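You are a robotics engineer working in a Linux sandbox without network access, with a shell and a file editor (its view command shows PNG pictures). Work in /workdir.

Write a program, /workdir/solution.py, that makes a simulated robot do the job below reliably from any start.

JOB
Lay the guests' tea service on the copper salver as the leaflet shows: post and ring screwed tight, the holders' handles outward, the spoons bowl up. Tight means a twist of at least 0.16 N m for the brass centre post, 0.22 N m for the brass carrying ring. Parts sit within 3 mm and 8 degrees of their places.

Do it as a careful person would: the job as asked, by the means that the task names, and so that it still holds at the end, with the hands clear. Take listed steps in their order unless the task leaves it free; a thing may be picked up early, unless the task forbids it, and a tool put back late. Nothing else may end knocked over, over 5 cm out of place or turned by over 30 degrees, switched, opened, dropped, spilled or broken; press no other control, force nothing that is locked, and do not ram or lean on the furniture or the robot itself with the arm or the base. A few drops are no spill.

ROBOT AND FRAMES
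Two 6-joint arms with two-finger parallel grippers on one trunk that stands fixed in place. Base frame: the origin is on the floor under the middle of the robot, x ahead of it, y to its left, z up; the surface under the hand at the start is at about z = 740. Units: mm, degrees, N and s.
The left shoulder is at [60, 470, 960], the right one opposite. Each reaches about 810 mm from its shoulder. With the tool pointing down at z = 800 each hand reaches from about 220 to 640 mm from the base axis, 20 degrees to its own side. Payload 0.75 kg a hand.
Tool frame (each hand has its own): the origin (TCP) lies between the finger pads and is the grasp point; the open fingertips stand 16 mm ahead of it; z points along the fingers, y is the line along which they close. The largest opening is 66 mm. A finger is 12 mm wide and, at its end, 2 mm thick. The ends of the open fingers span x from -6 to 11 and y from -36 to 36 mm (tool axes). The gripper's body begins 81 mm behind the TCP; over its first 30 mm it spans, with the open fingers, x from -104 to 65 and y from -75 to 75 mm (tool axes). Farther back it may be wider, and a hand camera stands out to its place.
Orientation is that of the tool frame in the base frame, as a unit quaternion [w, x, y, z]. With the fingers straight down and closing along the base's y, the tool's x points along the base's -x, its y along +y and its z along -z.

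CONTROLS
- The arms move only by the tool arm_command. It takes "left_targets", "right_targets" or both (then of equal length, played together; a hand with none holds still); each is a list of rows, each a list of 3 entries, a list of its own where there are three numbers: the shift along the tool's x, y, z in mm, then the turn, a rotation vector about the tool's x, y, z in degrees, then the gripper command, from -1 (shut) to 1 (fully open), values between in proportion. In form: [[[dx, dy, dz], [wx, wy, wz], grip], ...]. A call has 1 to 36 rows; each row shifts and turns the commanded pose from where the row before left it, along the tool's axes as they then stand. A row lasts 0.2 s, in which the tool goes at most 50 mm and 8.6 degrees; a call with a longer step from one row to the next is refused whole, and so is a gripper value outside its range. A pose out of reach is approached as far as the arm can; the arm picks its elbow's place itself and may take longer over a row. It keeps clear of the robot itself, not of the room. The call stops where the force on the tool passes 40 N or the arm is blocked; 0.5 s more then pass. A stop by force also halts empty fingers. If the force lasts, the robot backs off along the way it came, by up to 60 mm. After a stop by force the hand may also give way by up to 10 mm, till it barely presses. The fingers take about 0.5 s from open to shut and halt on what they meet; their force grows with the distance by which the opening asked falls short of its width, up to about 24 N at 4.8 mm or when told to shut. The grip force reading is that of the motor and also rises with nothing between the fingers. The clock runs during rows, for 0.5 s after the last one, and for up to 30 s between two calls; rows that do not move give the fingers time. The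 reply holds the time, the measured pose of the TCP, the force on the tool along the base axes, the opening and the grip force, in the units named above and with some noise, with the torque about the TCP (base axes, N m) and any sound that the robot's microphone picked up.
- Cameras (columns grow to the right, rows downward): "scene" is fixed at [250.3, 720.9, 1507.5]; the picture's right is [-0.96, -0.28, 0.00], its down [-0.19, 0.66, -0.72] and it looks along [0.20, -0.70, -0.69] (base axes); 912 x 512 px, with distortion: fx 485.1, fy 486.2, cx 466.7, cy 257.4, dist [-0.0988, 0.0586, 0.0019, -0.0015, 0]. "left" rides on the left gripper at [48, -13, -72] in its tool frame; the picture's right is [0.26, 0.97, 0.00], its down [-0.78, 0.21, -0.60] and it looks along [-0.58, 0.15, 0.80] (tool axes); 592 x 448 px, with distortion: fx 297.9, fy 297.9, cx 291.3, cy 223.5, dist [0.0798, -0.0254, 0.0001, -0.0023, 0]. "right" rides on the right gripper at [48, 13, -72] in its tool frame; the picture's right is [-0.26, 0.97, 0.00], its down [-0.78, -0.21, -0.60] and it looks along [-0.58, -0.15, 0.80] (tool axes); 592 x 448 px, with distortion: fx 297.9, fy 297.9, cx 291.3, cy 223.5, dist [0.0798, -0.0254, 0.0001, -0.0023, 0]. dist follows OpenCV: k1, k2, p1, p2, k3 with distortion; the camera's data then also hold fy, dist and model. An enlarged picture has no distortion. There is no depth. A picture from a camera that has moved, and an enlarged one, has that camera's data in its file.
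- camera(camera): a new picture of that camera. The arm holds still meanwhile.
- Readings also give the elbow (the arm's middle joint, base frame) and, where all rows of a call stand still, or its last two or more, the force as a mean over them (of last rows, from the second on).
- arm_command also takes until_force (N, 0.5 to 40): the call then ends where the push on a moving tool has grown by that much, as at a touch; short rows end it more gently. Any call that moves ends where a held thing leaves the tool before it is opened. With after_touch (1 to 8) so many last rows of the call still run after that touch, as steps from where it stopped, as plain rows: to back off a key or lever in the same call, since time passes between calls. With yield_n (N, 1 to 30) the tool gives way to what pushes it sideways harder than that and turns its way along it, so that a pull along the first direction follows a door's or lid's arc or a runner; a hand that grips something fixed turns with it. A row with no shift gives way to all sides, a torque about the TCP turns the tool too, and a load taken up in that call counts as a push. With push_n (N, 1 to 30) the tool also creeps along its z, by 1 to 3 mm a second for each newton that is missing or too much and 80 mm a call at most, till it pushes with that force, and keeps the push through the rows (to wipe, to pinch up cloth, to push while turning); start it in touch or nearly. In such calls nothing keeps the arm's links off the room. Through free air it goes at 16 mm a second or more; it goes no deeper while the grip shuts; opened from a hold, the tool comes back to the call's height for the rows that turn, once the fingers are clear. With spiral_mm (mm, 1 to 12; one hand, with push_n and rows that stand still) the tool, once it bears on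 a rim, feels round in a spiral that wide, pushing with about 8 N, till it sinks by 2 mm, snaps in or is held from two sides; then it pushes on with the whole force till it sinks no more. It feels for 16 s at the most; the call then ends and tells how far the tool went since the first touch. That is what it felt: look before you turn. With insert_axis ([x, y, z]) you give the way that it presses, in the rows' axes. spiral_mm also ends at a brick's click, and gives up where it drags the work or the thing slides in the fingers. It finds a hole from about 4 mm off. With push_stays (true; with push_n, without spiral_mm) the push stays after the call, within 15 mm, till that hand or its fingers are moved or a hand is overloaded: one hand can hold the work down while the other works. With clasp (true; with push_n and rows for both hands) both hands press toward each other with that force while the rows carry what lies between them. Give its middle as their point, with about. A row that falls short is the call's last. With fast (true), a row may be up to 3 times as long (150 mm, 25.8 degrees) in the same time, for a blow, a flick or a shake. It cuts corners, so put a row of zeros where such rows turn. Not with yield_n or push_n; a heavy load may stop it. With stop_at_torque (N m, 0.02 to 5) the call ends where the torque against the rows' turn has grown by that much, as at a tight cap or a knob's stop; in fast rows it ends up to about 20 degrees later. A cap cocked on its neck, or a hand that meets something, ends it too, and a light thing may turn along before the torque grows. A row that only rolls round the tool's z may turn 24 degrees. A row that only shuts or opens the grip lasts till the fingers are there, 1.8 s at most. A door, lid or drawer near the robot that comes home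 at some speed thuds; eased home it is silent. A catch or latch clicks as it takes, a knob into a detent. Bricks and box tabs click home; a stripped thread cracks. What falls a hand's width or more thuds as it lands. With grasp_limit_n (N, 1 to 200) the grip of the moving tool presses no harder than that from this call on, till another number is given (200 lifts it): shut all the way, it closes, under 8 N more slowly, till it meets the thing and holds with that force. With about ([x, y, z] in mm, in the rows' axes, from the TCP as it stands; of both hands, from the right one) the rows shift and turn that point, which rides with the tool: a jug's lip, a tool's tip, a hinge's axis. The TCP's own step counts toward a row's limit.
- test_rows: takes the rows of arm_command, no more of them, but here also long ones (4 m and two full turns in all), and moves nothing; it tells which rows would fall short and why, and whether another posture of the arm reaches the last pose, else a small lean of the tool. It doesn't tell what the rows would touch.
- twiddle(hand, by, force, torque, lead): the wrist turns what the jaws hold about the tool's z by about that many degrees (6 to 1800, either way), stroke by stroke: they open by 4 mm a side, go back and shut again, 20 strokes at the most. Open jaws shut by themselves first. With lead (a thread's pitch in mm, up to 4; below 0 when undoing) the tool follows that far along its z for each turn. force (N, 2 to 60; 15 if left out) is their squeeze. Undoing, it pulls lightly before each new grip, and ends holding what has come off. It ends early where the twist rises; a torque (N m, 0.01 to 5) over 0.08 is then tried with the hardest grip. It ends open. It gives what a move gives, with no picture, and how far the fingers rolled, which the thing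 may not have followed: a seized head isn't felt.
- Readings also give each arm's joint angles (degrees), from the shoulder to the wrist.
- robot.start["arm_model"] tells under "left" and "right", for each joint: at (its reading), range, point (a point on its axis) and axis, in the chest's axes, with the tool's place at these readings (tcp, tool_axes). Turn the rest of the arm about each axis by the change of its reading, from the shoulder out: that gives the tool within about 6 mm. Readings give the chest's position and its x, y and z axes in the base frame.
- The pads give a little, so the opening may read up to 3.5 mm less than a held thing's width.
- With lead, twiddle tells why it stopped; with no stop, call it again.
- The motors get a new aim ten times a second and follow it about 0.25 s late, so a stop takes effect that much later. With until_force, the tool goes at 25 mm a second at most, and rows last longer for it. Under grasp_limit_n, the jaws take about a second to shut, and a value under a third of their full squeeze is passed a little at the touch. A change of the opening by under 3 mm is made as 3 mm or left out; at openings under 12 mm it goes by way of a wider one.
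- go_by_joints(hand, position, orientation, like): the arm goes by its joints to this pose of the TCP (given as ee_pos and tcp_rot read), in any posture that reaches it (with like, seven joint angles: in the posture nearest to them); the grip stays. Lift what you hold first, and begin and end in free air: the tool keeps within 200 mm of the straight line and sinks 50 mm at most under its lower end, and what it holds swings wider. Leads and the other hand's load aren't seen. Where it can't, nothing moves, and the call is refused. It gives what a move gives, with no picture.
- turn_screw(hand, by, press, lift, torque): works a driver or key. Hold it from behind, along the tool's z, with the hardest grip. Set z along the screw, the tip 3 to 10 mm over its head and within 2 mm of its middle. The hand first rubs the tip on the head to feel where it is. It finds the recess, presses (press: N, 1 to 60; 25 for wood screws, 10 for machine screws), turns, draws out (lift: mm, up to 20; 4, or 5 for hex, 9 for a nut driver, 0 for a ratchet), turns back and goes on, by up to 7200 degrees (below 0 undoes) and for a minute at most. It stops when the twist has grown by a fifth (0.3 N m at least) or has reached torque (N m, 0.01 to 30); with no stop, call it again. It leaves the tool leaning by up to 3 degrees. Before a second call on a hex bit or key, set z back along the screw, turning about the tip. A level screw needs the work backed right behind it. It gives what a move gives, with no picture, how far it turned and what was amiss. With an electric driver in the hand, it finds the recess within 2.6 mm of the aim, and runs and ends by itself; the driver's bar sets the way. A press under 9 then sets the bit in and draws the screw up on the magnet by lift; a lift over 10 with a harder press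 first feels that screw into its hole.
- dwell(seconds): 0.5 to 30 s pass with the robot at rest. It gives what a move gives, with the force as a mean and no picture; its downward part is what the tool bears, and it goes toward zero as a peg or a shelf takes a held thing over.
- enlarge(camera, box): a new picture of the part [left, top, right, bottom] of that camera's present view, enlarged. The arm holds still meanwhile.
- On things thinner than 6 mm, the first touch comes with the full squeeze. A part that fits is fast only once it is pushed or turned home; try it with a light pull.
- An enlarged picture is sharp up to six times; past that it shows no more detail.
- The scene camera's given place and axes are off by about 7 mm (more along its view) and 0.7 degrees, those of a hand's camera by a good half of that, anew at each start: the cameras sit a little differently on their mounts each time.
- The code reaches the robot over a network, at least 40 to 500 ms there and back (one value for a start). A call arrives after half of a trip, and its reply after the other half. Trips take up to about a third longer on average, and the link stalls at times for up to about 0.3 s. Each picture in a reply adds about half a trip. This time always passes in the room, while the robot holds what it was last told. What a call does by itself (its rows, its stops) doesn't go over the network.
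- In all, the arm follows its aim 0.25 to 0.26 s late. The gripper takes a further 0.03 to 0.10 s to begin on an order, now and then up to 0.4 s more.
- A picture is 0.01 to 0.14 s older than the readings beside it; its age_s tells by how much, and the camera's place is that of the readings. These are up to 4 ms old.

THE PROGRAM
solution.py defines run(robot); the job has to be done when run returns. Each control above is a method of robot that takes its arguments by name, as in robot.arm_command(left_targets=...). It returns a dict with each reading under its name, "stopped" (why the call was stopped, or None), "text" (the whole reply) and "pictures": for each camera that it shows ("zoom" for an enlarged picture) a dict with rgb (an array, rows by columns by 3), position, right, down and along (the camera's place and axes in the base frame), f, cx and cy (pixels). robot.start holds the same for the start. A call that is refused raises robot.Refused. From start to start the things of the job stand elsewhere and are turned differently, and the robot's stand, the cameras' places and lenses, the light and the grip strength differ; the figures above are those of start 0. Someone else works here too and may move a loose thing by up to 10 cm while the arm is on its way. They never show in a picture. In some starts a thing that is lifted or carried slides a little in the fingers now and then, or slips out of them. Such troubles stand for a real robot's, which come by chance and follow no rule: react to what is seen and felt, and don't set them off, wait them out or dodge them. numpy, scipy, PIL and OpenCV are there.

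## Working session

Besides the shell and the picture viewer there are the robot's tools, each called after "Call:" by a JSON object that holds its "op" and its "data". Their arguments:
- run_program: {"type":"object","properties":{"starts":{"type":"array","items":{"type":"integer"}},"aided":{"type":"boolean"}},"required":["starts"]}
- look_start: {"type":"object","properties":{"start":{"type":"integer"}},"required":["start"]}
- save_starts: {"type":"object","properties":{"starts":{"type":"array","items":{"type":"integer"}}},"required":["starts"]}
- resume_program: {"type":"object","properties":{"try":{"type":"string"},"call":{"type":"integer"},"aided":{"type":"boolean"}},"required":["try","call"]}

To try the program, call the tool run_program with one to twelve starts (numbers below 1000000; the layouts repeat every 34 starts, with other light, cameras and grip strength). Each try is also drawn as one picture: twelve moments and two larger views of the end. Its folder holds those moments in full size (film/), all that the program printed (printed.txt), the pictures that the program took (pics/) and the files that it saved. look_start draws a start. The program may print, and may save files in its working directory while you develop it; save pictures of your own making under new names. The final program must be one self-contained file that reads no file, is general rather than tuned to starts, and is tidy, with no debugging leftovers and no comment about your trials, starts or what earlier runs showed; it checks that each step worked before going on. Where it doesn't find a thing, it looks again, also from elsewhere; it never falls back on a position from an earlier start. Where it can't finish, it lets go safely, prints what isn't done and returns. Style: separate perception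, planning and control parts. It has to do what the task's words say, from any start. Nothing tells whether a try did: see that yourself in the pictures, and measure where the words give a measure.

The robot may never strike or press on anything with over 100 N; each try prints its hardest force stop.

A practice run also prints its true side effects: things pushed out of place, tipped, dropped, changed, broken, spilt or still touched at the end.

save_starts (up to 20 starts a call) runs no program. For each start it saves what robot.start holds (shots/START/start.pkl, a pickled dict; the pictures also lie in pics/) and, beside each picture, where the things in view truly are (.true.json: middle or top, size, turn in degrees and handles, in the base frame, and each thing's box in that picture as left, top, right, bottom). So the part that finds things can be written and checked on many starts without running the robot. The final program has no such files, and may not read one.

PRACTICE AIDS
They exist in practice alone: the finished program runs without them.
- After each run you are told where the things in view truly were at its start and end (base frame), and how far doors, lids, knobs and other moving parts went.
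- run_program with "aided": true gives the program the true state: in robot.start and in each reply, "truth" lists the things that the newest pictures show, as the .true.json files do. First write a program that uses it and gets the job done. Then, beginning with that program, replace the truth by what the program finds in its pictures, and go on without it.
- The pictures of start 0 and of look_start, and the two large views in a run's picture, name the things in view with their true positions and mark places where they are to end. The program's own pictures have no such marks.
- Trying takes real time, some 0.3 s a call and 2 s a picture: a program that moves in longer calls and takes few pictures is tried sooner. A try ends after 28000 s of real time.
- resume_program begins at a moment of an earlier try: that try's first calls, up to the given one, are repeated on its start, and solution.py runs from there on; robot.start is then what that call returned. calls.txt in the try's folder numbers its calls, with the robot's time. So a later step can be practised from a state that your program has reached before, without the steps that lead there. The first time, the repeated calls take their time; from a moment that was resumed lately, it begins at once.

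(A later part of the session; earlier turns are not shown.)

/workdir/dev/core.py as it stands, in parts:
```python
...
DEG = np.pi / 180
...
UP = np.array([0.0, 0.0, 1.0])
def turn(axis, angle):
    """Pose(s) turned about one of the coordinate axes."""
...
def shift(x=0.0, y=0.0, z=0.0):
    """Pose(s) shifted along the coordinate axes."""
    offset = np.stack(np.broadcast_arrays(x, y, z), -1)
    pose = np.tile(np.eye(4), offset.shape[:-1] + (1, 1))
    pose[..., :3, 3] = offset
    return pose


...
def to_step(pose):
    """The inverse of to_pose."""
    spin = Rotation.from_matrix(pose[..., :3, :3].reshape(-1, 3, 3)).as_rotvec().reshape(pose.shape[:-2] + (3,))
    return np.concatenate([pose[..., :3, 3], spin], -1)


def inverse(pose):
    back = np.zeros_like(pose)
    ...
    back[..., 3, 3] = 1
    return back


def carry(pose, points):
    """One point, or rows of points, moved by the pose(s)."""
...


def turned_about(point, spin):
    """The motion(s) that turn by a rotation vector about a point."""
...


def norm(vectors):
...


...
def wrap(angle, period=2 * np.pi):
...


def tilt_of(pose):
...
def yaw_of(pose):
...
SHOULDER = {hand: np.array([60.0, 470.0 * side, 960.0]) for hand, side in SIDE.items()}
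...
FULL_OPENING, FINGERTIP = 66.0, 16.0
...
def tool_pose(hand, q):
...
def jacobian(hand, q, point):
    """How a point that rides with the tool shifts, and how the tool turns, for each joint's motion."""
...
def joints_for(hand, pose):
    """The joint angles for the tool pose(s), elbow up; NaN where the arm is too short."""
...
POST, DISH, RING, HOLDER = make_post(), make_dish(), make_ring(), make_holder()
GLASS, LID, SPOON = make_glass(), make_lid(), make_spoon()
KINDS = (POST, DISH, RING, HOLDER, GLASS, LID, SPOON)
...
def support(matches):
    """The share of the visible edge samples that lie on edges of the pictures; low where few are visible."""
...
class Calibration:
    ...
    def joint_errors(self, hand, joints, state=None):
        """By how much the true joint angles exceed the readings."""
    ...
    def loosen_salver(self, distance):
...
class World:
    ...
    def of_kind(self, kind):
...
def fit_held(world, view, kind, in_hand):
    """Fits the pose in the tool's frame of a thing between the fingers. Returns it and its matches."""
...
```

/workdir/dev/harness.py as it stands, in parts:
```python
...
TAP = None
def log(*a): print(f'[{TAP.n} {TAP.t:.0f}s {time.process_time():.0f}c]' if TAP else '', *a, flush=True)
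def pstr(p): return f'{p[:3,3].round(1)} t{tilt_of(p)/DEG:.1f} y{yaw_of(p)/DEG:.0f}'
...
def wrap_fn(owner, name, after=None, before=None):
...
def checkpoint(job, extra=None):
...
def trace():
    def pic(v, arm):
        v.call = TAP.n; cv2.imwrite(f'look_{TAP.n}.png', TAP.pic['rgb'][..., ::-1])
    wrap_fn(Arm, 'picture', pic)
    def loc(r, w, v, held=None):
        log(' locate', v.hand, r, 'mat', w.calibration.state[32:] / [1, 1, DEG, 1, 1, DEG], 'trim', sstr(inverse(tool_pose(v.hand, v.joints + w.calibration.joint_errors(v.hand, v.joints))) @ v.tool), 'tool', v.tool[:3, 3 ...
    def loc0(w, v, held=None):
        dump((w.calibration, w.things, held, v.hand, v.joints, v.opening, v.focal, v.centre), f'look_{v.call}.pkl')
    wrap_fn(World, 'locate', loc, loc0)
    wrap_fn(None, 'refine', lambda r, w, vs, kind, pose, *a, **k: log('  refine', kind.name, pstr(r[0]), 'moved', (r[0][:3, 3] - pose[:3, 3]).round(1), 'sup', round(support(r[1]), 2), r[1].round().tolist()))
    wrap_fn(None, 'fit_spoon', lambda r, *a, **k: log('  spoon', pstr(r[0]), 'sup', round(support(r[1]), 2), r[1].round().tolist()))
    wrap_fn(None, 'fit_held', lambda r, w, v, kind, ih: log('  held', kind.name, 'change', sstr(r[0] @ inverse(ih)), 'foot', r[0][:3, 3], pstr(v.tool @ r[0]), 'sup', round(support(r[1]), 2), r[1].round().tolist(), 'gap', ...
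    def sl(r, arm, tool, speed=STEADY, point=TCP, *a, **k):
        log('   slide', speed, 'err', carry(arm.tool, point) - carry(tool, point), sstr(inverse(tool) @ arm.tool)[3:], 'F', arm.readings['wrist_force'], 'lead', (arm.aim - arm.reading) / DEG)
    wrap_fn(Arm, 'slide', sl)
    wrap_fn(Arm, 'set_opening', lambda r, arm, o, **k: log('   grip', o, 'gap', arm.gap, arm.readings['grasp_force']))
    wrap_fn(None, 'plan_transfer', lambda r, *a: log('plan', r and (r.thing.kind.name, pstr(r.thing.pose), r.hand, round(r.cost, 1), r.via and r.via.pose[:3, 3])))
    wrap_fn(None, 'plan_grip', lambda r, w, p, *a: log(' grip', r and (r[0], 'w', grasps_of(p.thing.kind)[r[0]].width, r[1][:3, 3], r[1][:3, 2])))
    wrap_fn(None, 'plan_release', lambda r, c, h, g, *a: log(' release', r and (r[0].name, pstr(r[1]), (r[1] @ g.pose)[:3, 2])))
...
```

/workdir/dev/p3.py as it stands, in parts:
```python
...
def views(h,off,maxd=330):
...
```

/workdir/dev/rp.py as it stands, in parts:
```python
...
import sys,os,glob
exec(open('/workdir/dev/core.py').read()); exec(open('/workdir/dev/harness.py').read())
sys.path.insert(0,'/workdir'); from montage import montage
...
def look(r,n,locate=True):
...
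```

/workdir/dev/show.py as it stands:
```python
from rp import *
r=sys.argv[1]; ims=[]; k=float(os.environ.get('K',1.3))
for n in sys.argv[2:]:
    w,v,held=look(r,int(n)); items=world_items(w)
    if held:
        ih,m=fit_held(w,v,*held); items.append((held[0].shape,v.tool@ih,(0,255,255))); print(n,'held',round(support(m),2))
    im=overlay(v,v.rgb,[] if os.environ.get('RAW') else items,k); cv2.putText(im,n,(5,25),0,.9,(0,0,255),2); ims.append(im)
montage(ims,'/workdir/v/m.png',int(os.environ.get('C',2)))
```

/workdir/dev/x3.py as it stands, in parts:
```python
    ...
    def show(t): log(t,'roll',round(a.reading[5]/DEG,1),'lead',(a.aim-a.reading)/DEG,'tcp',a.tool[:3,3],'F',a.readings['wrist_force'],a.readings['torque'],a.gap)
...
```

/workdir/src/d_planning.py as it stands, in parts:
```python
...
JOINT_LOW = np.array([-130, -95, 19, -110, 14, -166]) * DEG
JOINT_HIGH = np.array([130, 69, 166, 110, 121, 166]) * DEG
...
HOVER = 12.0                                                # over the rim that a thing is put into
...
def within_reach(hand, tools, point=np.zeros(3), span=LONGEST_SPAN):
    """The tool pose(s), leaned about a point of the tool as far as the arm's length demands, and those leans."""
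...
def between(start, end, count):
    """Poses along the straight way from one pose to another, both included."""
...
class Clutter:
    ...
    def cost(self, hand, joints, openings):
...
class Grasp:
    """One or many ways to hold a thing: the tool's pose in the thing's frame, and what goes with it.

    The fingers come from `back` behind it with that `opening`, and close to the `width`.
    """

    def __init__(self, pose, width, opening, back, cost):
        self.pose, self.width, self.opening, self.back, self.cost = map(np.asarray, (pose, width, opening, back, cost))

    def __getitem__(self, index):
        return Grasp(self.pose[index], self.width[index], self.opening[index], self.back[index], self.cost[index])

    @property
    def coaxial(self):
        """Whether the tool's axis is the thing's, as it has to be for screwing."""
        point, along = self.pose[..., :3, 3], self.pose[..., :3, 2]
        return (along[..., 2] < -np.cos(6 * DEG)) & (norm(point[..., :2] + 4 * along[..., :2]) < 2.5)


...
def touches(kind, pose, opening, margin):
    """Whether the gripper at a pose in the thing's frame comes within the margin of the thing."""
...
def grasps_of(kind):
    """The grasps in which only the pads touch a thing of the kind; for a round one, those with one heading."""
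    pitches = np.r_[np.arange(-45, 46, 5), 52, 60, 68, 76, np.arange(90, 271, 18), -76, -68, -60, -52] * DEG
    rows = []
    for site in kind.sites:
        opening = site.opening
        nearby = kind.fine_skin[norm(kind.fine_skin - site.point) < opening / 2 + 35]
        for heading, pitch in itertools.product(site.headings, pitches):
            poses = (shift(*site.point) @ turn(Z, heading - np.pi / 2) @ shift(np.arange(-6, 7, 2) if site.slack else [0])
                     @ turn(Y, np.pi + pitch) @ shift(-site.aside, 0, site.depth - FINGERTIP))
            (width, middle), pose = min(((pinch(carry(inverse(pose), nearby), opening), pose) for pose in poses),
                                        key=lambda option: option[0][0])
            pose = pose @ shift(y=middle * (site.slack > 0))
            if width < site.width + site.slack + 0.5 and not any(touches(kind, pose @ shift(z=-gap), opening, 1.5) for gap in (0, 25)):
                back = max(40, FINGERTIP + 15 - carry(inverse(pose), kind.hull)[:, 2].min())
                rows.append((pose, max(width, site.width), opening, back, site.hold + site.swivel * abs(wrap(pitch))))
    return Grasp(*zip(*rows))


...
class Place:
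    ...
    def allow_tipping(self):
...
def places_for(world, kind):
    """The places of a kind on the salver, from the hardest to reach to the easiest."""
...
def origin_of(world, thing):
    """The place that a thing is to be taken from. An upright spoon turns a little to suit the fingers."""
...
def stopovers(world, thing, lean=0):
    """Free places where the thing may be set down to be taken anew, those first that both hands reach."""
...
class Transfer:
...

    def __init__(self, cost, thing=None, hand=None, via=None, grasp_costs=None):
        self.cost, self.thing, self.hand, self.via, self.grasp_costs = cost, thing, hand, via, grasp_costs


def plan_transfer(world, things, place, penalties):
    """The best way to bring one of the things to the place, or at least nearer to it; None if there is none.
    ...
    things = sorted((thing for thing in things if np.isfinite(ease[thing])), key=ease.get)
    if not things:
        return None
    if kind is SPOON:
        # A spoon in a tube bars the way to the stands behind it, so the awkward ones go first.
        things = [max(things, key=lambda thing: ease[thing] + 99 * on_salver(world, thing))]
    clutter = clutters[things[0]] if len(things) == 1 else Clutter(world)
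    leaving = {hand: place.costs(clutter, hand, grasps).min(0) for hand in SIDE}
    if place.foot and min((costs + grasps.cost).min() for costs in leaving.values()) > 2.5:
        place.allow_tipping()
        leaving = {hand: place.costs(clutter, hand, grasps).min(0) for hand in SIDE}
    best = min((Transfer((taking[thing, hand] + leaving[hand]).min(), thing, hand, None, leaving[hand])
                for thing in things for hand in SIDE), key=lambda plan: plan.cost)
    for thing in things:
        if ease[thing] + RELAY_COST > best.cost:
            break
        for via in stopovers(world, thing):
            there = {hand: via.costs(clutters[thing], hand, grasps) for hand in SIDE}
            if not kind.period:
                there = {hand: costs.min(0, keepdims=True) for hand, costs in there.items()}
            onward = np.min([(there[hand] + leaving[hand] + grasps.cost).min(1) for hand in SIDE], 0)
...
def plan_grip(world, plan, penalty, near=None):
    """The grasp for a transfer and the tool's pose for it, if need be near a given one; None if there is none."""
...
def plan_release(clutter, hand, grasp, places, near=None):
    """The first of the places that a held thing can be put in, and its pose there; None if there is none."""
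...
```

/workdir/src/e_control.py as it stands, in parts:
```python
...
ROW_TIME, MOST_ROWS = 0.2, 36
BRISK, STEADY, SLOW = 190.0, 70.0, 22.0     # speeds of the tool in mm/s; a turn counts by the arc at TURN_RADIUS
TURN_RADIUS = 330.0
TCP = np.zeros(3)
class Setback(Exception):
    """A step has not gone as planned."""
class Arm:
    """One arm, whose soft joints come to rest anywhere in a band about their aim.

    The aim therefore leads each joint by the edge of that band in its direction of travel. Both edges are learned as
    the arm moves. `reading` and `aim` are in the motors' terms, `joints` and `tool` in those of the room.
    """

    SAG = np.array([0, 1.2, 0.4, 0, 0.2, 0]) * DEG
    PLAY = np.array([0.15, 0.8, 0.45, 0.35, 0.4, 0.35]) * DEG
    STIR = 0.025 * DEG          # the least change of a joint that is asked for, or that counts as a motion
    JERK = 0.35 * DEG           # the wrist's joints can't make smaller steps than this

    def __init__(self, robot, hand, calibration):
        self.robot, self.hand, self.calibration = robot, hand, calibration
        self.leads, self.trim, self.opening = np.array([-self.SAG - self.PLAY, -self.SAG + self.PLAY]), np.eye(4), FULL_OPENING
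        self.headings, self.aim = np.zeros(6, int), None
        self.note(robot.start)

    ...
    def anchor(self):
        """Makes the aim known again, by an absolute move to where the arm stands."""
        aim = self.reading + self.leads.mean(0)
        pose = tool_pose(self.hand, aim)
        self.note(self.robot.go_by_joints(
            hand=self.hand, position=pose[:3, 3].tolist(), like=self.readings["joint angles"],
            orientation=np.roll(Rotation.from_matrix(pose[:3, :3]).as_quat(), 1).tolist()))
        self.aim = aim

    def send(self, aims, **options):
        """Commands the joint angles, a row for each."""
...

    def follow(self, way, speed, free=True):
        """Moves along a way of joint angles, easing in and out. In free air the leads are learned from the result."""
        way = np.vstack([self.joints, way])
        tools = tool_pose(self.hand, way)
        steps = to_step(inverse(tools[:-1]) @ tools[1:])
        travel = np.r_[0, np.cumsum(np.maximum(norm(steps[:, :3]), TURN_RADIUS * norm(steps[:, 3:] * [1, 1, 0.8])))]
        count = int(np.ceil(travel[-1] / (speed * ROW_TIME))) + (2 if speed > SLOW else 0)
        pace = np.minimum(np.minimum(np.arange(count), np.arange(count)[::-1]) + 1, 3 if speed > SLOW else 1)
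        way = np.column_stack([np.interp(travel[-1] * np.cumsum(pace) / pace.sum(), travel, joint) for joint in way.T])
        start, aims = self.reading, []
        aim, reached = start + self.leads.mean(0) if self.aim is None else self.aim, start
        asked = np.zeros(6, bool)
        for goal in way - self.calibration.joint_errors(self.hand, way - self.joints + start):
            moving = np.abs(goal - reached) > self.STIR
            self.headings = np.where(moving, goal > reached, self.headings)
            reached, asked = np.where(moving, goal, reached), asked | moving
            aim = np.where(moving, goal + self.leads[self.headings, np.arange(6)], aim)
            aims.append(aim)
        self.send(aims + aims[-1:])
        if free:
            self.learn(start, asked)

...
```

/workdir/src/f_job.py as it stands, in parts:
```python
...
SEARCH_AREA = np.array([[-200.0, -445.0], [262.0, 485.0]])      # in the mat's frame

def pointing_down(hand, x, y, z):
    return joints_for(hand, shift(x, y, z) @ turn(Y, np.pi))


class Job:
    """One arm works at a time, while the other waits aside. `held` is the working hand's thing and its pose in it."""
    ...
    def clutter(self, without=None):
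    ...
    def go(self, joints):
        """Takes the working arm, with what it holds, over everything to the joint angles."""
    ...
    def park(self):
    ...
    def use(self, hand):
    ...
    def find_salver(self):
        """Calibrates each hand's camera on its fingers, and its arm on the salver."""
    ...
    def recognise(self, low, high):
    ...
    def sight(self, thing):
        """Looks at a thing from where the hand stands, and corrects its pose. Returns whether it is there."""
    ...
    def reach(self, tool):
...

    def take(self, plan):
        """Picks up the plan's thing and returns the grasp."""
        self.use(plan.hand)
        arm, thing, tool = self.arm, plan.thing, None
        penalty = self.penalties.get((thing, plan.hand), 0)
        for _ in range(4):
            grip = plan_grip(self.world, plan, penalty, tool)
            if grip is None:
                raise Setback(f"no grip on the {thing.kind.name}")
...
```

```bash
cd /workdir; cat runs/012*/out.txt | cut -c1-170 | grep -v '  !'| head -90; grep '  !' runs/012*/out.txt | head -3
```

```text
[1 0s 1c]  locate left True mat [384.89 119.43   0.11  -5.26   4.01  -1.28] trim [-0.43  0.75  0.09 -0.07 -0.01 -0.01] tool [381. 121. 831.]
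[3 313s 1c]    slide 70.0 err [ 0.67 -1.29  1.5 ] [-0.23  0.8   0.05] F [-0.2, 0.1, -4.0] lead [-0.27 -1.83 -0.94  0.4   0.43 -0.52]
[4 314s 1c]    slide 22.0 err [0.4  0.   0.85] [ 0.33 -0.12  0.39] F [-3.1, 4.4, 0.5] lead [-0.15 -0.28 -0.82 -0.    0.29 -0.1 ]
[5 315s 1c]    slide 22.0 err [ 0.11 -0.4   0.87] [ 0.34 -0.11  0.47] F [-3.5, 2.9, 0.0] lead [-0.13 -0.19 -0.81  0.    0.3  -0.12]
[6 316s 1c]    slide 22.0 err [-1.15  0.82 -1.47] [ 0.11 -0.67  0.48] F [-1.6, 2.1, 0.8] lead [-0.12 -0.38 -0.31 -0.01 -0.02 -0.12]
[7 317s 1c]    slide 22.0 err [-0.68 -0.16  0.03] [ 0.12 -0.4   0.54] F [1.4, -2.4, -2.7] lead [ 0.19 -1.79 -0.91  0.1  -0.   -0.23]
[8 318s 1c]    slide 22.0 err [ 0.56 -1.08  1.66] [ 0.23 -0.14  0.29] F [-2.0, 2.3, 0.9] lead [ 0.23 -0.27 -0.73  0.1  -0.03 -0.01]
[9 319s 1c]    slide 22.0 err [ 0.47 -0.83  0.87] [ 0.22 -0.17  0.28] F [-0.5, -0.6, 2.0] lead [ 0.26 -0.21 -0.21  0.09  0.07 -0.01]
[10 321s 1c]    grip 0 gap 27.0 32.9
[11 322s 1c] press roll -160.5 lead [ 0.24  0.5  -0.28  0.08  0.17 -0.01] tcp [380.21 122.75 843.64] F [-2.2, 1.1, 11.3] [-0.08, 0.06, 0.02] 27.0
[12 323s 1c] turn roll -152.9 lead [ 0.24  0.4  -0.11  0.08 -0.04  0.37] tcp [380.24 122.65 843.62] F [-3.4, 2.4, 11.2] [-0.07, -0.21, 0.05] 27.0
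[13 324s 1c] turn roll -144.8 lead [ 0.26  0.4  -0.12  0.1  -0.04  0.28] tcp [380.09 122.58 843.54] F [-4.6, 2.9, 10.6] [-0.07, -0.24, 0.02] 27.0
[14 324s 1c] turn roll -137.4 lead [ 0.24  0.39 -0.09  0.18 -0.13  0.88] tcp [379.88 122.63 843.56] F [-3.9, 3.2, 11.9] [-0.04, -0.19, 0.09] 27.0
[15 326s 1c] turn roll -129.8 lead [ 0.25  0.39 -0.1   0.19 -0.12  1.29] tcp [379.77 122.6  843.49] F [-2.9, 3.4, 11.0] [-0.07, -0.15, 0.18] 27.0
[16 326s 1c] turn roll -122.3 lead [ 0.23  0.37 -0.08  0.28 -0.19  1.79] tcp [379.58 122.63 843.46] F [-5.0, 4.7, 10.6] [-0.04, -0.11, 0.26] 27.0
[17 327s 1c] turn roll -114.9 lead [ 0.27  0.28 -0.05  0.27 -0.19  2.38] tcp [379.35 122.44 842.83] F [-4.7, 3.2, 9.4] [-0.11, -0.02, 0.35] 27.0
[18 328s 1c] turn roll -107.2 lead [ 0.29  0.24  0.    0.29 -0.29  2.68] tcp [379.13 122.4  842.71] F [-4.5, 3.2, 9.6] [-0.15, 0.03, 0.37] 27.0
[19 329s 1c] turn roll -100.2 lead [ 0.27  0.19  0.01  0.38 -0.31  3.68] tcp [378.97 122.4  842.39] F [-4.9, 3.4, 9.4] [-0.2, -0.05, 0.62] 27.0
[20 329s 1c]  locate left True mat [384.88 119.43   0.12  -5.03   3.97  -1.27] trim [ 0.38  0.35 -0.15  0.01  0.01  0.12] tool [379. 122. 843.]
[20 329s 1c] salver [379.9 123.4 752. ] t0.0 y-1
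[21 330s 1c] more roll -98.1 lead [ 0.3   0.19 -0.02  0.37 -0.24  3.58] tcp [379.14 121.99 842.47] F [-3.0, -0.5, 12.7] [0.18, 0.22, 0.59] 27.0
[22 331s 1c] more roll -96.0 lead [ 0.36  0.22 -0.09  0.38 -0.23  3.49] tcp [378.57 121.87 842.36] F [-3.3, 0.4, 11.7] [0.09, 0.17, 0.52] 27.0
[23 332s 1c] more roll -92.7 lead [ 0.46  0.23 -0.07  0.37 -0.23  2.18] tcp [378.03 121.22 842.52] F [-4.9, 1.5, 13.0] [-0.03, 0.15, 0.31] 27.0
[24 333s 2c] more roll -90.4 lead [ 0.47  0.23 -0.06  0.48 -0.31  1.89] tcp [377.57 121.11 842.57] F [-4.2, 2.0, 15.1] [0.11, -0.02, 0.25] 26.7
[25 333s 2c] more roll -88.9 lead [ 0.51  0.21 -0.08  0.45 -0.32  2.38] tcp [377.27 121.11 842.29] F [-4.8, 2.4, 14.6] [0.02, 0.07, 0.34] 26.7
[26 334s 2c] more roll -87.2 lead [ 0.57  0.24 -0.12  0.38 -0.31  2.68] tcp [376.96 120.98 842.42] F [-4.7, 1.1, 14.7] [0.05, 0.07, 0.41] 26.7
[27 335s 2c] more roll -85.6 lead [ 0.63  0.25 -0.11  0.37 -0.32  3.09] tcp [376.7  120.68 842.57] F [-6.6, 4.0, 13.0] [0.03, -0.01, 0.42] 26.7
[28 336s 2c] more roll -83.6 lead [ 0.67  0.25 -0.09  0.38 -0.41  3.07] tcp [376.27 120.57 842.59] F [-6.5, 3.2, 14.2] [0.02, 0.02, 0.45] 26.7
[29 336s 2c] more roll -79.6 lead [ 0.78  0.24 -0.15  0.39 -0.43  1.1 ] tcp [375.26 120.26 842.29] F [-5.6, 3.3, 13.6] [-0.1, 0.04, 0.18] 25.9
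[30 337s 2c] more roll -78.1 lead [ 0.78  0.24 -0.14  0.49 -0.52  1.57] tcp [374.88 120.22 842.32] F [-6.2, 2.5, 12.7] [0.14, -0.06, 0.22] 25.9
[31 338s 2c] more roll -76.5 lead [ 0.81  0.24 -0.13  0.48 -0.52  1.97] tcp [374.7  120.08 842.31] F [-5.0, 1.6, 16.2] [0.26, 0.23, 0.33] 25.7
[32 339s 2c] more roll -74.2 lead [ 0.85  0.26 -0.19  0.49 -0.5   1.68] tcp [374.36 120.   842.28] F [-5.5, 2.8, 14.9] [0.19, 0.12, 0.33] 25.4
[34 341s 2c]    grip 50 gap 50.2 0.1
[35 341s 2c]  locate left True mat [384.87 119.45   0.12  -2.62   3.33  -1.47] trim [-0.68 -0.38 -0.04  0.07 -0.03  0.05] tool [376. 120. 842.]
[35 341s 2c] end
[21 330s 1c]   ! arm_command None []
[22 331s 1c]   ! arm_command None []
[23 332s 1c]   ! arm_command None []
```

```bash
cd /workdir
python3 - <<'E'
p='src/e_control.py'; s=open(p).read()
a=s.index('    def follow(self'); 
s=s[:a]+'''    def follow(self, way, speed, pressing=False):
        """Moves along a way of joint angles, easing in and out.

        Unless it is pressing on something, the arm learns from where it gets to, and ends with its aims in the middle of
        their bands, where the joints don't creep.
        """
        way = np.vstack([self.joints, way])
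        tools = tool_pose(self.hand, way)
        steps = to_step(inverse(tools[:-1]) @ tools[1:])
        travel = np.r_[0, np.cumsum(np.maximum(norm(steps[:, :3]), TURN_RADIUS * norm(steps[:, 3:])))]
        ramp = 3 if travel[-1] > 4 * speed * ROW_TIME else 1
        count = int(travel[-1] / (speed * ROW_TIME)) + ramp
        pace = np.minimum(np.minimum(np.arange(count), np.arange(count)[::-1]) + 1, ramp)
        way = np.column_stack([np.interp(travel[-1] * np.cumsum(pace) / pace.sum(), travel, joint) for joint in way.T])
        start, aims = self.reading, []
        aim, reached, headings = self.centred(start), start, np.zeros(6, int)
        errors = self.calibration.joint_errors(self.hand, way - self.joints + start)
        for goal in way - errors:
            moving = np.abs(goal - reached) > self.STIR
            headings = np.where(moving, np.sign(goal - reached), headings).astype(int)
            reached = np.where(moving, goal, reached)
            aim = np.where(moving, goal + self.middle + headings * self.play, aim)
            aims.append(aim)
        self.send(aims if pressing else aims + [aim, self.centred(reached)])
        if not pressing:
            self.learn(headings, reached - self.reading, np.abs(self.reading - start))

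    def centred(self, reading):
        return reading + self.middle

    def learn(self, headings, shortfall, travelled):
        """Corrects the bands by each joint's shortfall: after a long way mostly their middles, else their widths."""
        shortfall = np.clip(shortfall, -0.5 * DEG, 0.5 * DEG) * np.abs(headings)
        stuck, share = (travelled < self.STIR) & (headings != 0), np.clip(travelled / (8 * DEG), 0.15, 0.6)
        self.middle = self.middle + 0.6 * share * shortfall
        self.play = self.play + np.where(stuck, 0.05 * DEG, 0.5 * (1 - share) * shortfall * headings)
        self.play = np.clip(self.play, 0.3 * self.PLAY, 2 * self.PLAY)

    def way_along(self, tools, point=TCP, stiffness=JERK):
        """Joint angles that take a point of the tool along with the poses.

        A joint of the wrist that would move less than `stiffness` stays, and the arm makes up for it.
        """
        tools = inverse(self.trim) @ tools
        way = np.unwrap(np.vstack([self.joints, joints_for(self.hand, within_reach(self.hand, tools, point)[0])]), axis=0)[1:]
        if not np.isfinite(way).all():
            raise Setback(f"the {self.hand} arm can't reach")
        still = 3 + np.flatnonzero(np.abs(way - self.joints).max(0)[3:] < stiffness)
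        way[:, still] = self.joints[still]
        for joints, goal in zip(way, carry(tools, point)):
            for _ in range(2):
                at = carry(tool_pose(self.hand, joints), point)
                joints[:3] += np.linalg.solve(jacobian(self.hand, joints, at)[:3, :3], goal - at)
        return way

    def slide(self, tool, speed=STEADY, point=TCP, stiffness=JERK, pressing=False):
        """Moves straight to a pose of the tool."""
        count = int(norm(tool[:3, 3] - self.tool[:3, 3]) / 4) + 3
        self.follow(self.way_along(between(self.tool, tool, count)[1:], point, stiffness), speed, pressing)

    def settle(self, tool, point=TCP, tolerances=(0.7, 1.2, 0.7)):
        """Brings a point of the tool to its place by the waist, shoulder and elbow, each to within its tolerance.

        The shoulder moves on its own, as it shakes the other joints loose.
        """
        for _ in range(8):
            change = self.way_along(tool[None], point, np.inf)[0] - self.joints
            levers = norm(jacobian(self.hand, self.joints, carry(self.tool, point))[:3, :3].T)
            due = np.abs(change[:3]) * levers > tolerances
            if not due.any():
                return
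            self.follow(self.joints + change * np.r_[[0, 1, 0] if due[1] else due, 0, 0, 0], SLOW)

    def dip(self, tool, point, beyond):
        """Lowers a point of the tool onto its place, and `beyond` it, by the shoulder alone, which is the truest way."""
        self.settle(tool, point, (0.35, np.inf, 0.45))
        goal = self.joints
        goal[1] = (self.way_along(tool[None], point, np.inf)[0, 1]
                   + beyond / norm((carry(tool, point) - SHOULDER[self.hand])[:2]))
        self.follow(goal, SLOW, pressing=True)

    def twist(self, axis, angle, press):
        """Turns the tool clockwise about the upright through a point, pressing `press` down. Returns the torque."""
        spins = np.linspace(0, -angle, int(angle / (8 * DEG)) + 2)[1:]
        tools = shift(z=-press) @ turned_about(axis, spins[:, None] * UP) @ self.tool
        self.follow(self.way_along(tools, stiffness=2 * DEG), BRISK, pressing=True)
        return self.readings["torque"][2]

    def roll(self, angle):
        """Rolls the free hand about its own axis."""
        rolls = np.linspace(0, angle, int(abs(angle) / (22 * DEG)) + 2)[1:]
        self.send(self.aim + np.outer(rolls, np.eye(6)[5]))

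    def relax(self):
        """Stops pressing on whatever the hand touches."""
        self.send([self.centred(self.reading)])

    def set_opening(self, opening):
        self.opening = opening
        self.send([self.centred(self.reading) if self.aim is None else self.aim])
'''
def rep(a,b):
    global s
    assert s.count(a)==1,(s.count(a),a); s=s.replace(a,b)
rep('''        self.leads, self.trim, self.opening = np.array([-self.SAG - self.PLAY, -self.SAG + self.PLAY]), np.eye(4), FULL_OPENING
        self.headings, self.aim = np.zeros(6, int), None
''','''        self.middle, self.play, self.aim = -self.SAG, self.PLAY, None
        self.trim, self.opening = np.eye(4), FULL_OPENING
''')
rep("aim = self.reading + self.leads.mean(0)\n","aim = self.centred(self.reading)\n")
rep("SAG = np.array([0, 1.2, 0.4, 0, 0.2, 0])","SAG = np.array([0, 1.2, 0.4, 0, 0.1, 0])")
rep("PLAY = np.array([0.15, 0.8, 0.45, 0.35, 0.4, 0.35])","PLAY = np.array([0.15, 0.9, 0.4, 0.2, 0.25, 0.25])")
rep("TURN_RADIUS = 330.0","TURN_RADIUS = 300.0")
rep("Both edges are learned as\n    the arm moves.","The bands are learned as\n    the arm moves.")
open(p,'w').write(s)

p='src/f_job.py'; s=open(p).read()
a=s.index('    def take(self'); 
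s=s[:a]+'''    def grip_for(self, plan, near=None):
        grip = plan_grip(self.world, plan, self.penalties.get((plan.thing, plan.hand), 0), near)
        if grip is None:
            raise Setback(f"there is no grip on the {plan.thing.kind.name}")
        return grasps_of(plan.thing.kind)[grip[0]], grip[1]

    def take(self, plan):
        """Picks up the plan's thing and returns the grasp."""
        self.use(plan.hand)
        arm, thing = self.arm, plan.thing
        grasp, tool = self.grip_for(plan)
        for _ in range(3):
            arm.opening = max(grasp.opening, 40)
            self.go(self.reach(tool @ shift(z=-grasp.back)))
            if not self.sight(thing):
                raise Setback(f"the {thing.kind.name} isn't where it was")
            grasp, tool = self.grip_for(plan, tool)
            if alike(arm.tool, tool @ shift(z=-grasp.back), 14, 14 * DEG):
                break
        arm.opening = grasp.opening
        arm.slide(tool @ shift(z=-grasp.back + 8))
        arm.slide(tool @ shift(z=-grasp.depth - 4))
        arm.settle(tool @ shift(z=-grasp.depth - 4), tolerances=(1, 3, 1.5))
        self.grasp(tool)
        in_hand = inverse(arm.tool) @ tool @ inverse(grasp.pose)
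        in_hand[1, 3] -= carry(inverse(arm.tool), tool[:3, 3])[1]
        depth = origin_of(self.world, thing).depth
        self.world.things.remove(thing)
        self.world.views.clear()
        thing.place, self.held = None, (thing, in_hand)
        self.check_grip(grasp)
        arm.slide(shift(z=depth + HOVER) @ arm.tool)
        return grasp

    def grasp(self, tool):
        self.arm.slide(tool, SLOW)
        self.arm.settle(tool)
        self.arm.set_opening(0)

    def check_grip(self, grasp):
        if not grasp.width - 4.5 < self.arm.gap < grasp.width + 3:
            raise Setback(f"the {self.held[0].kind.name} isn't between the fingers")

    def measure_held(self, grasp):
        """Looks how the thing sits in the hand, and returns the grasp as it is."""
        self.check_grip(grasp)
        thing, in_hand = self.held
        in_hand, matches = fit_held(self.world, self.look(), thing.kind, in_hand)
        if support(matches) > 0.4:
            self.held = thing, in_hand
        return grasp.shifted_to(inverse(self.held[1]))

    def bring(self, grasp, places):
        """Carries the held thing to hover over the first of the places that it can go in; returns it and the pose."""
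        arm, tool = self.arm, None
        for _ in range(5):
            grasp = self.measure_held(grasp)
            release = plan_release(self.clutter(), arm.hand, grasp, places(), tool)
            if release is None:
                raise Setback(f"there is no way to put the {self.held[0].kind.name} down")
            place, pose = release
            tool, foot = pose @ grasp.pose, self.held[1][:3, 3]
            hover = within_reach(arm.hand, shift(z=place.depth + HOVER) @ tool, foot)[0]
            if alike(arm.tool, hover, 7, 4 * DEG):
                break
            if alike(arm.tool, hover, 18, 15 * DEG):
                arm.slide(hover, point=foot)
            else:
                self.go(self.reach(hover))
        return place, pose, grasp

    def lower(self, place, tool):
        """Lowers the held thing into its place. Returns by how much it stays too high."""
        arm, foot = self.arm, self.held[1][:3, 3]
        entry = shift(z=max(place.depth - 1, 0)) @ tool
        poised = arm.way_along(entry[None], foot)[0]
        poised[1] -= 8 / norm((carry(entry, foot) - SHOULDER[arm.hand])[:2])
        arm.follow(poised, SLOW)
        arm.dip(entry, foot, 2.5)
        if place.depth:
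            arm.slide(shift(z=-2.5) @ tool, SLOW, foot, 2 * DEG, pressing=True)
        return (carry(arm.tool, foot) - carry(tool, foot))[2]

    def screw(self, grasp):
        """Screws the held thing home, pressing down so that the salver doesn't turn along."""
        arm, (thing, in_hand), turned, torque = self.arm, self.held, 0.0, 0.0
        while turned < 7 * 2 * np.pi:
            axis = carry(arm.tool, in_hand[:3, 3])
            while arm.reading[5] < JOINT_HIGH[5] - 8 * DEG:
                step = min(JOINT_HIGH[5] - arm.reading[5],
                           (6 if torque > 0.15 else 20 if turned > 1000 * DEG else 110) * DEG)
                torque, turned = arm.twist(axis, step, 4.0), turned + step
                if torque > TIGHT[thing.kind]:
                    return
            spin = yaw_of(arm.tool @ in_hand)
            arm.relax()
            arm.set_opening(grasp.opening)
            back = np.pi if thing.kind.period else arm.reading[5] - JOINT_LOW[5]
            arm.roll(-back)
            self.world.calibration.loosen_salver(1.5)
            self.look()
            pose = places_for(self.world, thing.kind)[0].pose
            pose = shift(*pose[:3, 3]) @ shift(z=max(0, 5 - turned / 5)) @ turn(Z, spin + back)
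            self.grasp(pose @ grasps_of(thing.kind).for_screwing(inverse(pose) @ arm.tool))
            in_hand = inverse(arm.tool) @ pose
            self.held = thing, in_hand
            self.check_grip(grasp)
        raise Setback(f"the {thing.kind.name} doesn't get tight")

    def let_go(self, grasp):
        arm, (thing, in_hand) = self.arm, self.held
        arm.relax()
        thing.pose, self.held = arm.tool @ in_hand, None
        self.world.things.append(thing)
        arm.set_opening(grasp.opening)
        arm.slide(arm.tool @ shift(z=-grasp.back))
        return thing

    def transfer(self, plan, name):
        """Carries out a plan. Returns whether its thing then sits in the place of that name."""
        kind = plan.thing.kind
        grasp = self.take(plan)

        def places():
            own = [] if plan.via else [place for place in places_for(self.world, kind) if place.name == name]
            for place in own:
                if plan.tipping:
                    place.allow_tipping()
            return own + ([plan.via] if plan.via else []) + stopovers(self.world, plan.thing)

        place, pose, grasp = self.bring(grasp, places)
        self.lower(place, pose @ grasp.pose)
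        self.world.calibration.loosen_salver(1.5)
        if place.threaded:
            self.screw(grasp)
        thing = self.let_go(grasp)
        thing.place = place.name
        self.sight(thing)
        return place.name is not None
'''
rep('''def pointing_down(''','''TIGHT = {POST: 0.38, RING: 0.43}        # N m as the motors reckon it, with a margin for their friction


def alike(one, other, distance, angle):
    step = to_step(inverse(one) @ other)
    return norm(step[:3]) < distance and norm(step[3:]) < angle


def pointing_down(''')
open(p,'w').write(s)

p='src/d_planning.py'; s=open(p).read()
rep('''    The fingers come from `back` behind it with that `opening`, and close to the `width`.
    """

    def __init__(self, pose, width, opening, back, cost):
        self.pose, self.width, self.opening, self.back, self.cost = map(np.asarray, (pose, width, opening, back, cost))

    def __getitem__(self, index):
        return Grasp(self.pose[index], self.width[index], self.opening[index], self.back[index], self.cost[index])
''','''    The fingers come from `back` behind it with that `opening`, pass the thing's side for the last `depth` of the way,
    and close to the `width`.
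    """

    def __init__(self, *fields):
        self.fields = [np.asarray(field) for field in fields]
        self.pose, self.width, self.opening, self.back, self.depth, self.cost = self.fields

    def __getitem__(self, index):
        return Grasp(*(field[index] for field in self.fields))

    def shifted_to(self, pose):
        return Grasp(pose, *self.fields[1:])

    def for_screwing(self, near):
        """The pose of the best grasp along the thing's axis that faces the way of the given one."""
        costs = self.cost + 40 * (np.pi - tilt_of(self.pose)) + norm(to_step(inverse(near) @ self.pose)[:, 3:])
        return self.pose[np.where(self.coaxial, costs, np.inf).argmin()]
''')
rep("rows.append((pose, max(width, site.width), opening, back, site.hold + site.swivel * abs(wrap(pitch))))",
    "rows.append((pose, max(width, site.width), opening, back, site.depth + 8, site.hold + site.swivel * abs(wrap(pitch))))")
rep('''    def __init__(self, cost, thing=None, hand=None, via=None, grasp_costs=None):
        self.cost, self.thing, self.hand, self.via, self.grasp_costs = cost, thing, hand, via, grasp_costs
''','''    def __init__(self, cost, thing=None, hand=None, via=None, grasp_costs=None, tipping=False):
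        self.cost, self.thing, self.hand, self.via, self.grasp_costs = cost, thing, hand, via, grasp_costs
        self.tipping = tipping
''')
rep('''    if place.foot and min((costs + grasps.cost).min() for costs in leaving.values()) > 2.5:
''','''    tipping = place.foot and min((costs + grasps.cost).min() for costs in leaving.values()) > 2.5
    if tipping:
''')
rep("thing, hand, None, leaving[hand])\n","thing, hand, None, leaving[hand], tipping)\n")
open(p,'w').write(s)

p='src/f_job.py'; s=open(p).read()
rep('''            pose = shift(*pose[:3, 3]) @ shift(z=max(0, 5 - turned / 5)) @ turn(Z, spin + back)
            self.grasp(pose @ grasps_of(thing.kind).for_screwing(inverse(pose) @ arm.tool))
''','''            pose = shift(*pose[:3, 3]) @ shift(z=max(0, 5 - turned / 5)) @ turn(Z, spin + back)
            self.grasp(pose @ grasps_of(thing.kind).for_screwing(inverse(pose) @ arm.tool)
                       if thing.kind.period else
                       shift(*pose[:3, 3]) @ turn(Z, yaw_of(arm.tool) - np.pi) @ grasps_of(thing.kind).for_screwing(turn(Y, np.pi)))
''')
open(p,'w').write(s)

p='dev/harness.py'; s=open(p).read()
rep("'lead', (arm.aim - arm.reading) / DEG)","'mid', arm.middle / DEG, 'play', arm.play / DEG)")
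rep("    wrap_fn(Arm, 'set_opening'","""    n0 = [0]
    wrap_fn(Arm, 'settle', lambda r, arm, tool, point=TCP, *a, **k: log('   settle', TAP.n - n0[0], 'err', carry(arm.tool, point) - carry(tool, point), 'play', arm.play / DEG), lambda *a, **k: n0.__setitem__(0, TAP.n))
    wrap_fn(Arm, 'dip', lambda r, arm, tool, point, b: log('   dip err', carry(arm.tool, point) - carry(tool, point), 'F', arm.readings['wrist_force']))
    wrap_fn(Arm, 'twist', lambda r, arm, ax, ang, p: log('   twist', round(ang / DEG), r, 'roll', round(arm.reading[5] / DEG), arm.tool[:3, 3], 'F', arm.readings['wrist_force'], arm.gap))
    wrap_fn(Job, 'lower', lambda r, *a: log('  LOWER short', round(r, 1)))
    wrap_fn(Arm, 'set_opening'""")
open(p,'w').write(s)
E
cat > dev/x1.py <<'E'
def main(robot):
    job=Job(robot); job.find_salver(); job.recognise(*SEARCH_AREA); w=job.world
    for t in w.things: log(t.kind.name,pstr(t.pose))
    job.unseen=0
    rest(job)
def rest(job):
    w=job.world
    for kind in KINDS:
        for name in [p.name for p in places_for(w,kind)]:
            for att in range(4):
                if any(t.place==name for t in w.of_kind(kind)): break
                things=[t for t in w.of_kind(kind) if t.place is None]
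                if not things or (kind is LID and not any(t.place==name for t in w.of_kind(GLASS))): break
                checkpoint(job)
                plan=plan_transfer(w,things,[p for p in places_for(w,kind) if p.name==name][0],{})
                if plan is None: break
                job.transfer(plan,name)
    job.park()
E
python3 build.py dev/x1.py
```

```text
(no output)
```

Call:
{"op": "run_program", "data": {"starts": [2,7]}}

```text
start 2: the program ran to its end; ended at 473 s after 211 calls; force stops 0; side effects: none; picture: runs/013_start2/film.png
truly, at the start (base frame, mm): copper service salver middle [385.0, 120.0, 774.0], turned -90.0 degrees; copper sugar dish middle [253.0, -77.0, 769.0], turned -4.0 degrees; copper glass holder middle [266.0, 327.0, 774.0], turned 90.0 degrees; blue-rimmed tea glass middle [226.0, 560.0, 765.0], turned -168.0 degrees; copper glass lid middle [246.0, -224.0, 770.0], turned -69.0 degrees; guest spoon middle [527.0, -15.0, 804.0], turned -90.0 degrees; copper glass holder middle [352.0, 327.0, 774.0], turned 90.0 degrees; blue-rimmed tea glass middle [352.0, 435.0, 795.0], turned -90.0 degrees; copper glass lid middle [356.0, -266.0, 761.0], turned 2.0 degrees; guest spoon middle [527.0, -57.0, 804.0], turned -90.0 degrees; copper glass holder middle [438.0, 327.0, 774.0], turned 90.0 degrees; blue-rimmed tea glass middle [438.0, 435.0, 795.0], turned -90.0 degrees; copper glass lid middle [347.0, -193.0, 770.0], turned -88.0 degrees; guest spoon middle [527.0, -99.0, 804.0], turned -90.0 degrees; copper glass holder middle [524.0, 327.0, 774.0], turned 90.0 degrees; blue-rimmed tea glass middle [524.0, 435.0, 795.0], turned -90.0 degrees
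truly, at the end (base frame, mm): copper service salver middle [387.0, 117.0, 774.0], turned -90.0 degrees; copper sugar dish middle [253.0, -77.0, 769.0], turned -4.0 degrees; copper glass holder middle [266.0, 326.0, 774.0], turned 90.0 degrees; blue-rimmed tea glass middle [226.0, 560.0, 765.0], turned -168.0 degrees; copper glass lid middle [246.0, -224.0, 770.0], turned -69.0 degrees; guest spoon middle [527.0, -15.0, 804.0], turned -90.0 degrees; copper glass holder middle [352.0, 326.0, 774.0], turned 90.0 degrees; blue-rimmed tea glass middle [352.0, 435.0, 795.0], turned -90.0 degrees; copper glass lid middle [356.0, -267.0, 761.0], turned 2.0 degrees; guest spoon middle [527.0, -57.0, 804.0], turned -90.0 degrees; copper glass holder middle [438.0, 326.0, 774.0], turned 90.0 degrees; blue-rimmed tea glass middle [438.0, 435.0, 795.0], turned -90.0 degrees; copper glass lid middle [347.0, -193.0, 770.0], turned -88.0 degrees; guest spoon middle [527.0, -99.0, 804.0], turned -90.0 degrees; copper glass holder middle [524.0, 326.0, 774.0], turned 90.0 degrees; blue-rimmed tea glass middle [524.0, 435.0, 795.0], turned -90.0 degrees

start 7: the program ran to its end; ended at 520 s after 211 calls; force stops 0; side effects: none; picture: runs/013_start7/film.png
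truly, at the start (base frame, mm): copper service salver middle [435.0, 120.0, 774.0], turned -90.0 degrees; copper sugar dish middle [294.0, -64.0, 769.0], turned -89.0 degrees; copper glass holder middle [257.0, 302.0, 763.0], turned -173.0 degrees; blue-rimmed tea glass middle [319.0, 504.0, 783.0], turned -40.0 degrees; copper glass lid middle [274.0, -212.0, 767.0], turned 48.0 degrees; guest spoon middle [577.0, -15.0, 804.0], turned -90.0 degrees; copper glass holder middle [402.0, 327.0, 774.0], turned 90.0 degrees; blue-rimmed tea glass middle [402.0, 435.0, 795.0], turned -90.0 degrees; copper glass lid middle [489.0, -289.0, 758.0], turned 16.0 degrees; guest spoon middle [577.0, -57.0, 804.0], turned -90.0 degrees; copper glass holder middle [488.0, 327.0, 774.0], turned 90.0 degrees; blue-rimmed tea glass middle [488.0, 435.0, 795.0], turned -90.0 degrees; copper glass lid middle [403.0, -218.0, 770.0], turned -96.0 degrees; guest spoon middle [577.0, -99.0, 804.0], turned -90.0 degrees; copper glass holder middle [574.0, 327.0, 774.0], turned 90.0 degrees; blue-rimmed tea glass middle [574.0, 435.0, 795.0], turned -90.0 degrees
truly, at the end (base frame, mm): copper service salver middle [443.0, 112.0, 774.0], turned -91.0 degrees; copper sugar dish middle [294.0, -64.0, 769.0], turned -89.0 degrees; copper glass holder middle [256.0, 302.0, 763.0], turned -173.0 degrees; blue-rimmed tea glass middle [319.0, 504.0, 783.0], turned -40.0 degrees; copper glass lid middle [274.0, -212.0, 767.0], turned 47.0 degrees; guest spoon middle [577.0, -15.0, 804.0], turned -90.0 degrees; copper glass holder middle [402.0, 326.0, 774.0], turned 90.0 degrees; blue-rimmed tea glass middle [402.0, 435.0, 795.0], turned -90.0 degrees; copper glass lid middle [489.0, -289.0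, 758.0], turned 16.0 degrees; guest spoon middle [577.0, -57.0, 804.0], turned -90.0 degrees; copper glass holder middle [488.0, 326.0, 774.0], turned 90.0 degrees; blue-rimmed tea glass middle [488.0, 435.0, 795.0], turned -90.0 degrees; copper glass lid middle [403.0, -218.0, 770.0], turned -96.0 degrees; guest spoon middle [577.0, -99.0, 804.0], turned -90.0 degrees; copper glass holder middle [574.0, 326.0, 774.0], turned 90.0 degrees; blue-rimmed tea glass middle [574.0, 435.0, 795.0], turned -90.0 degrees
```

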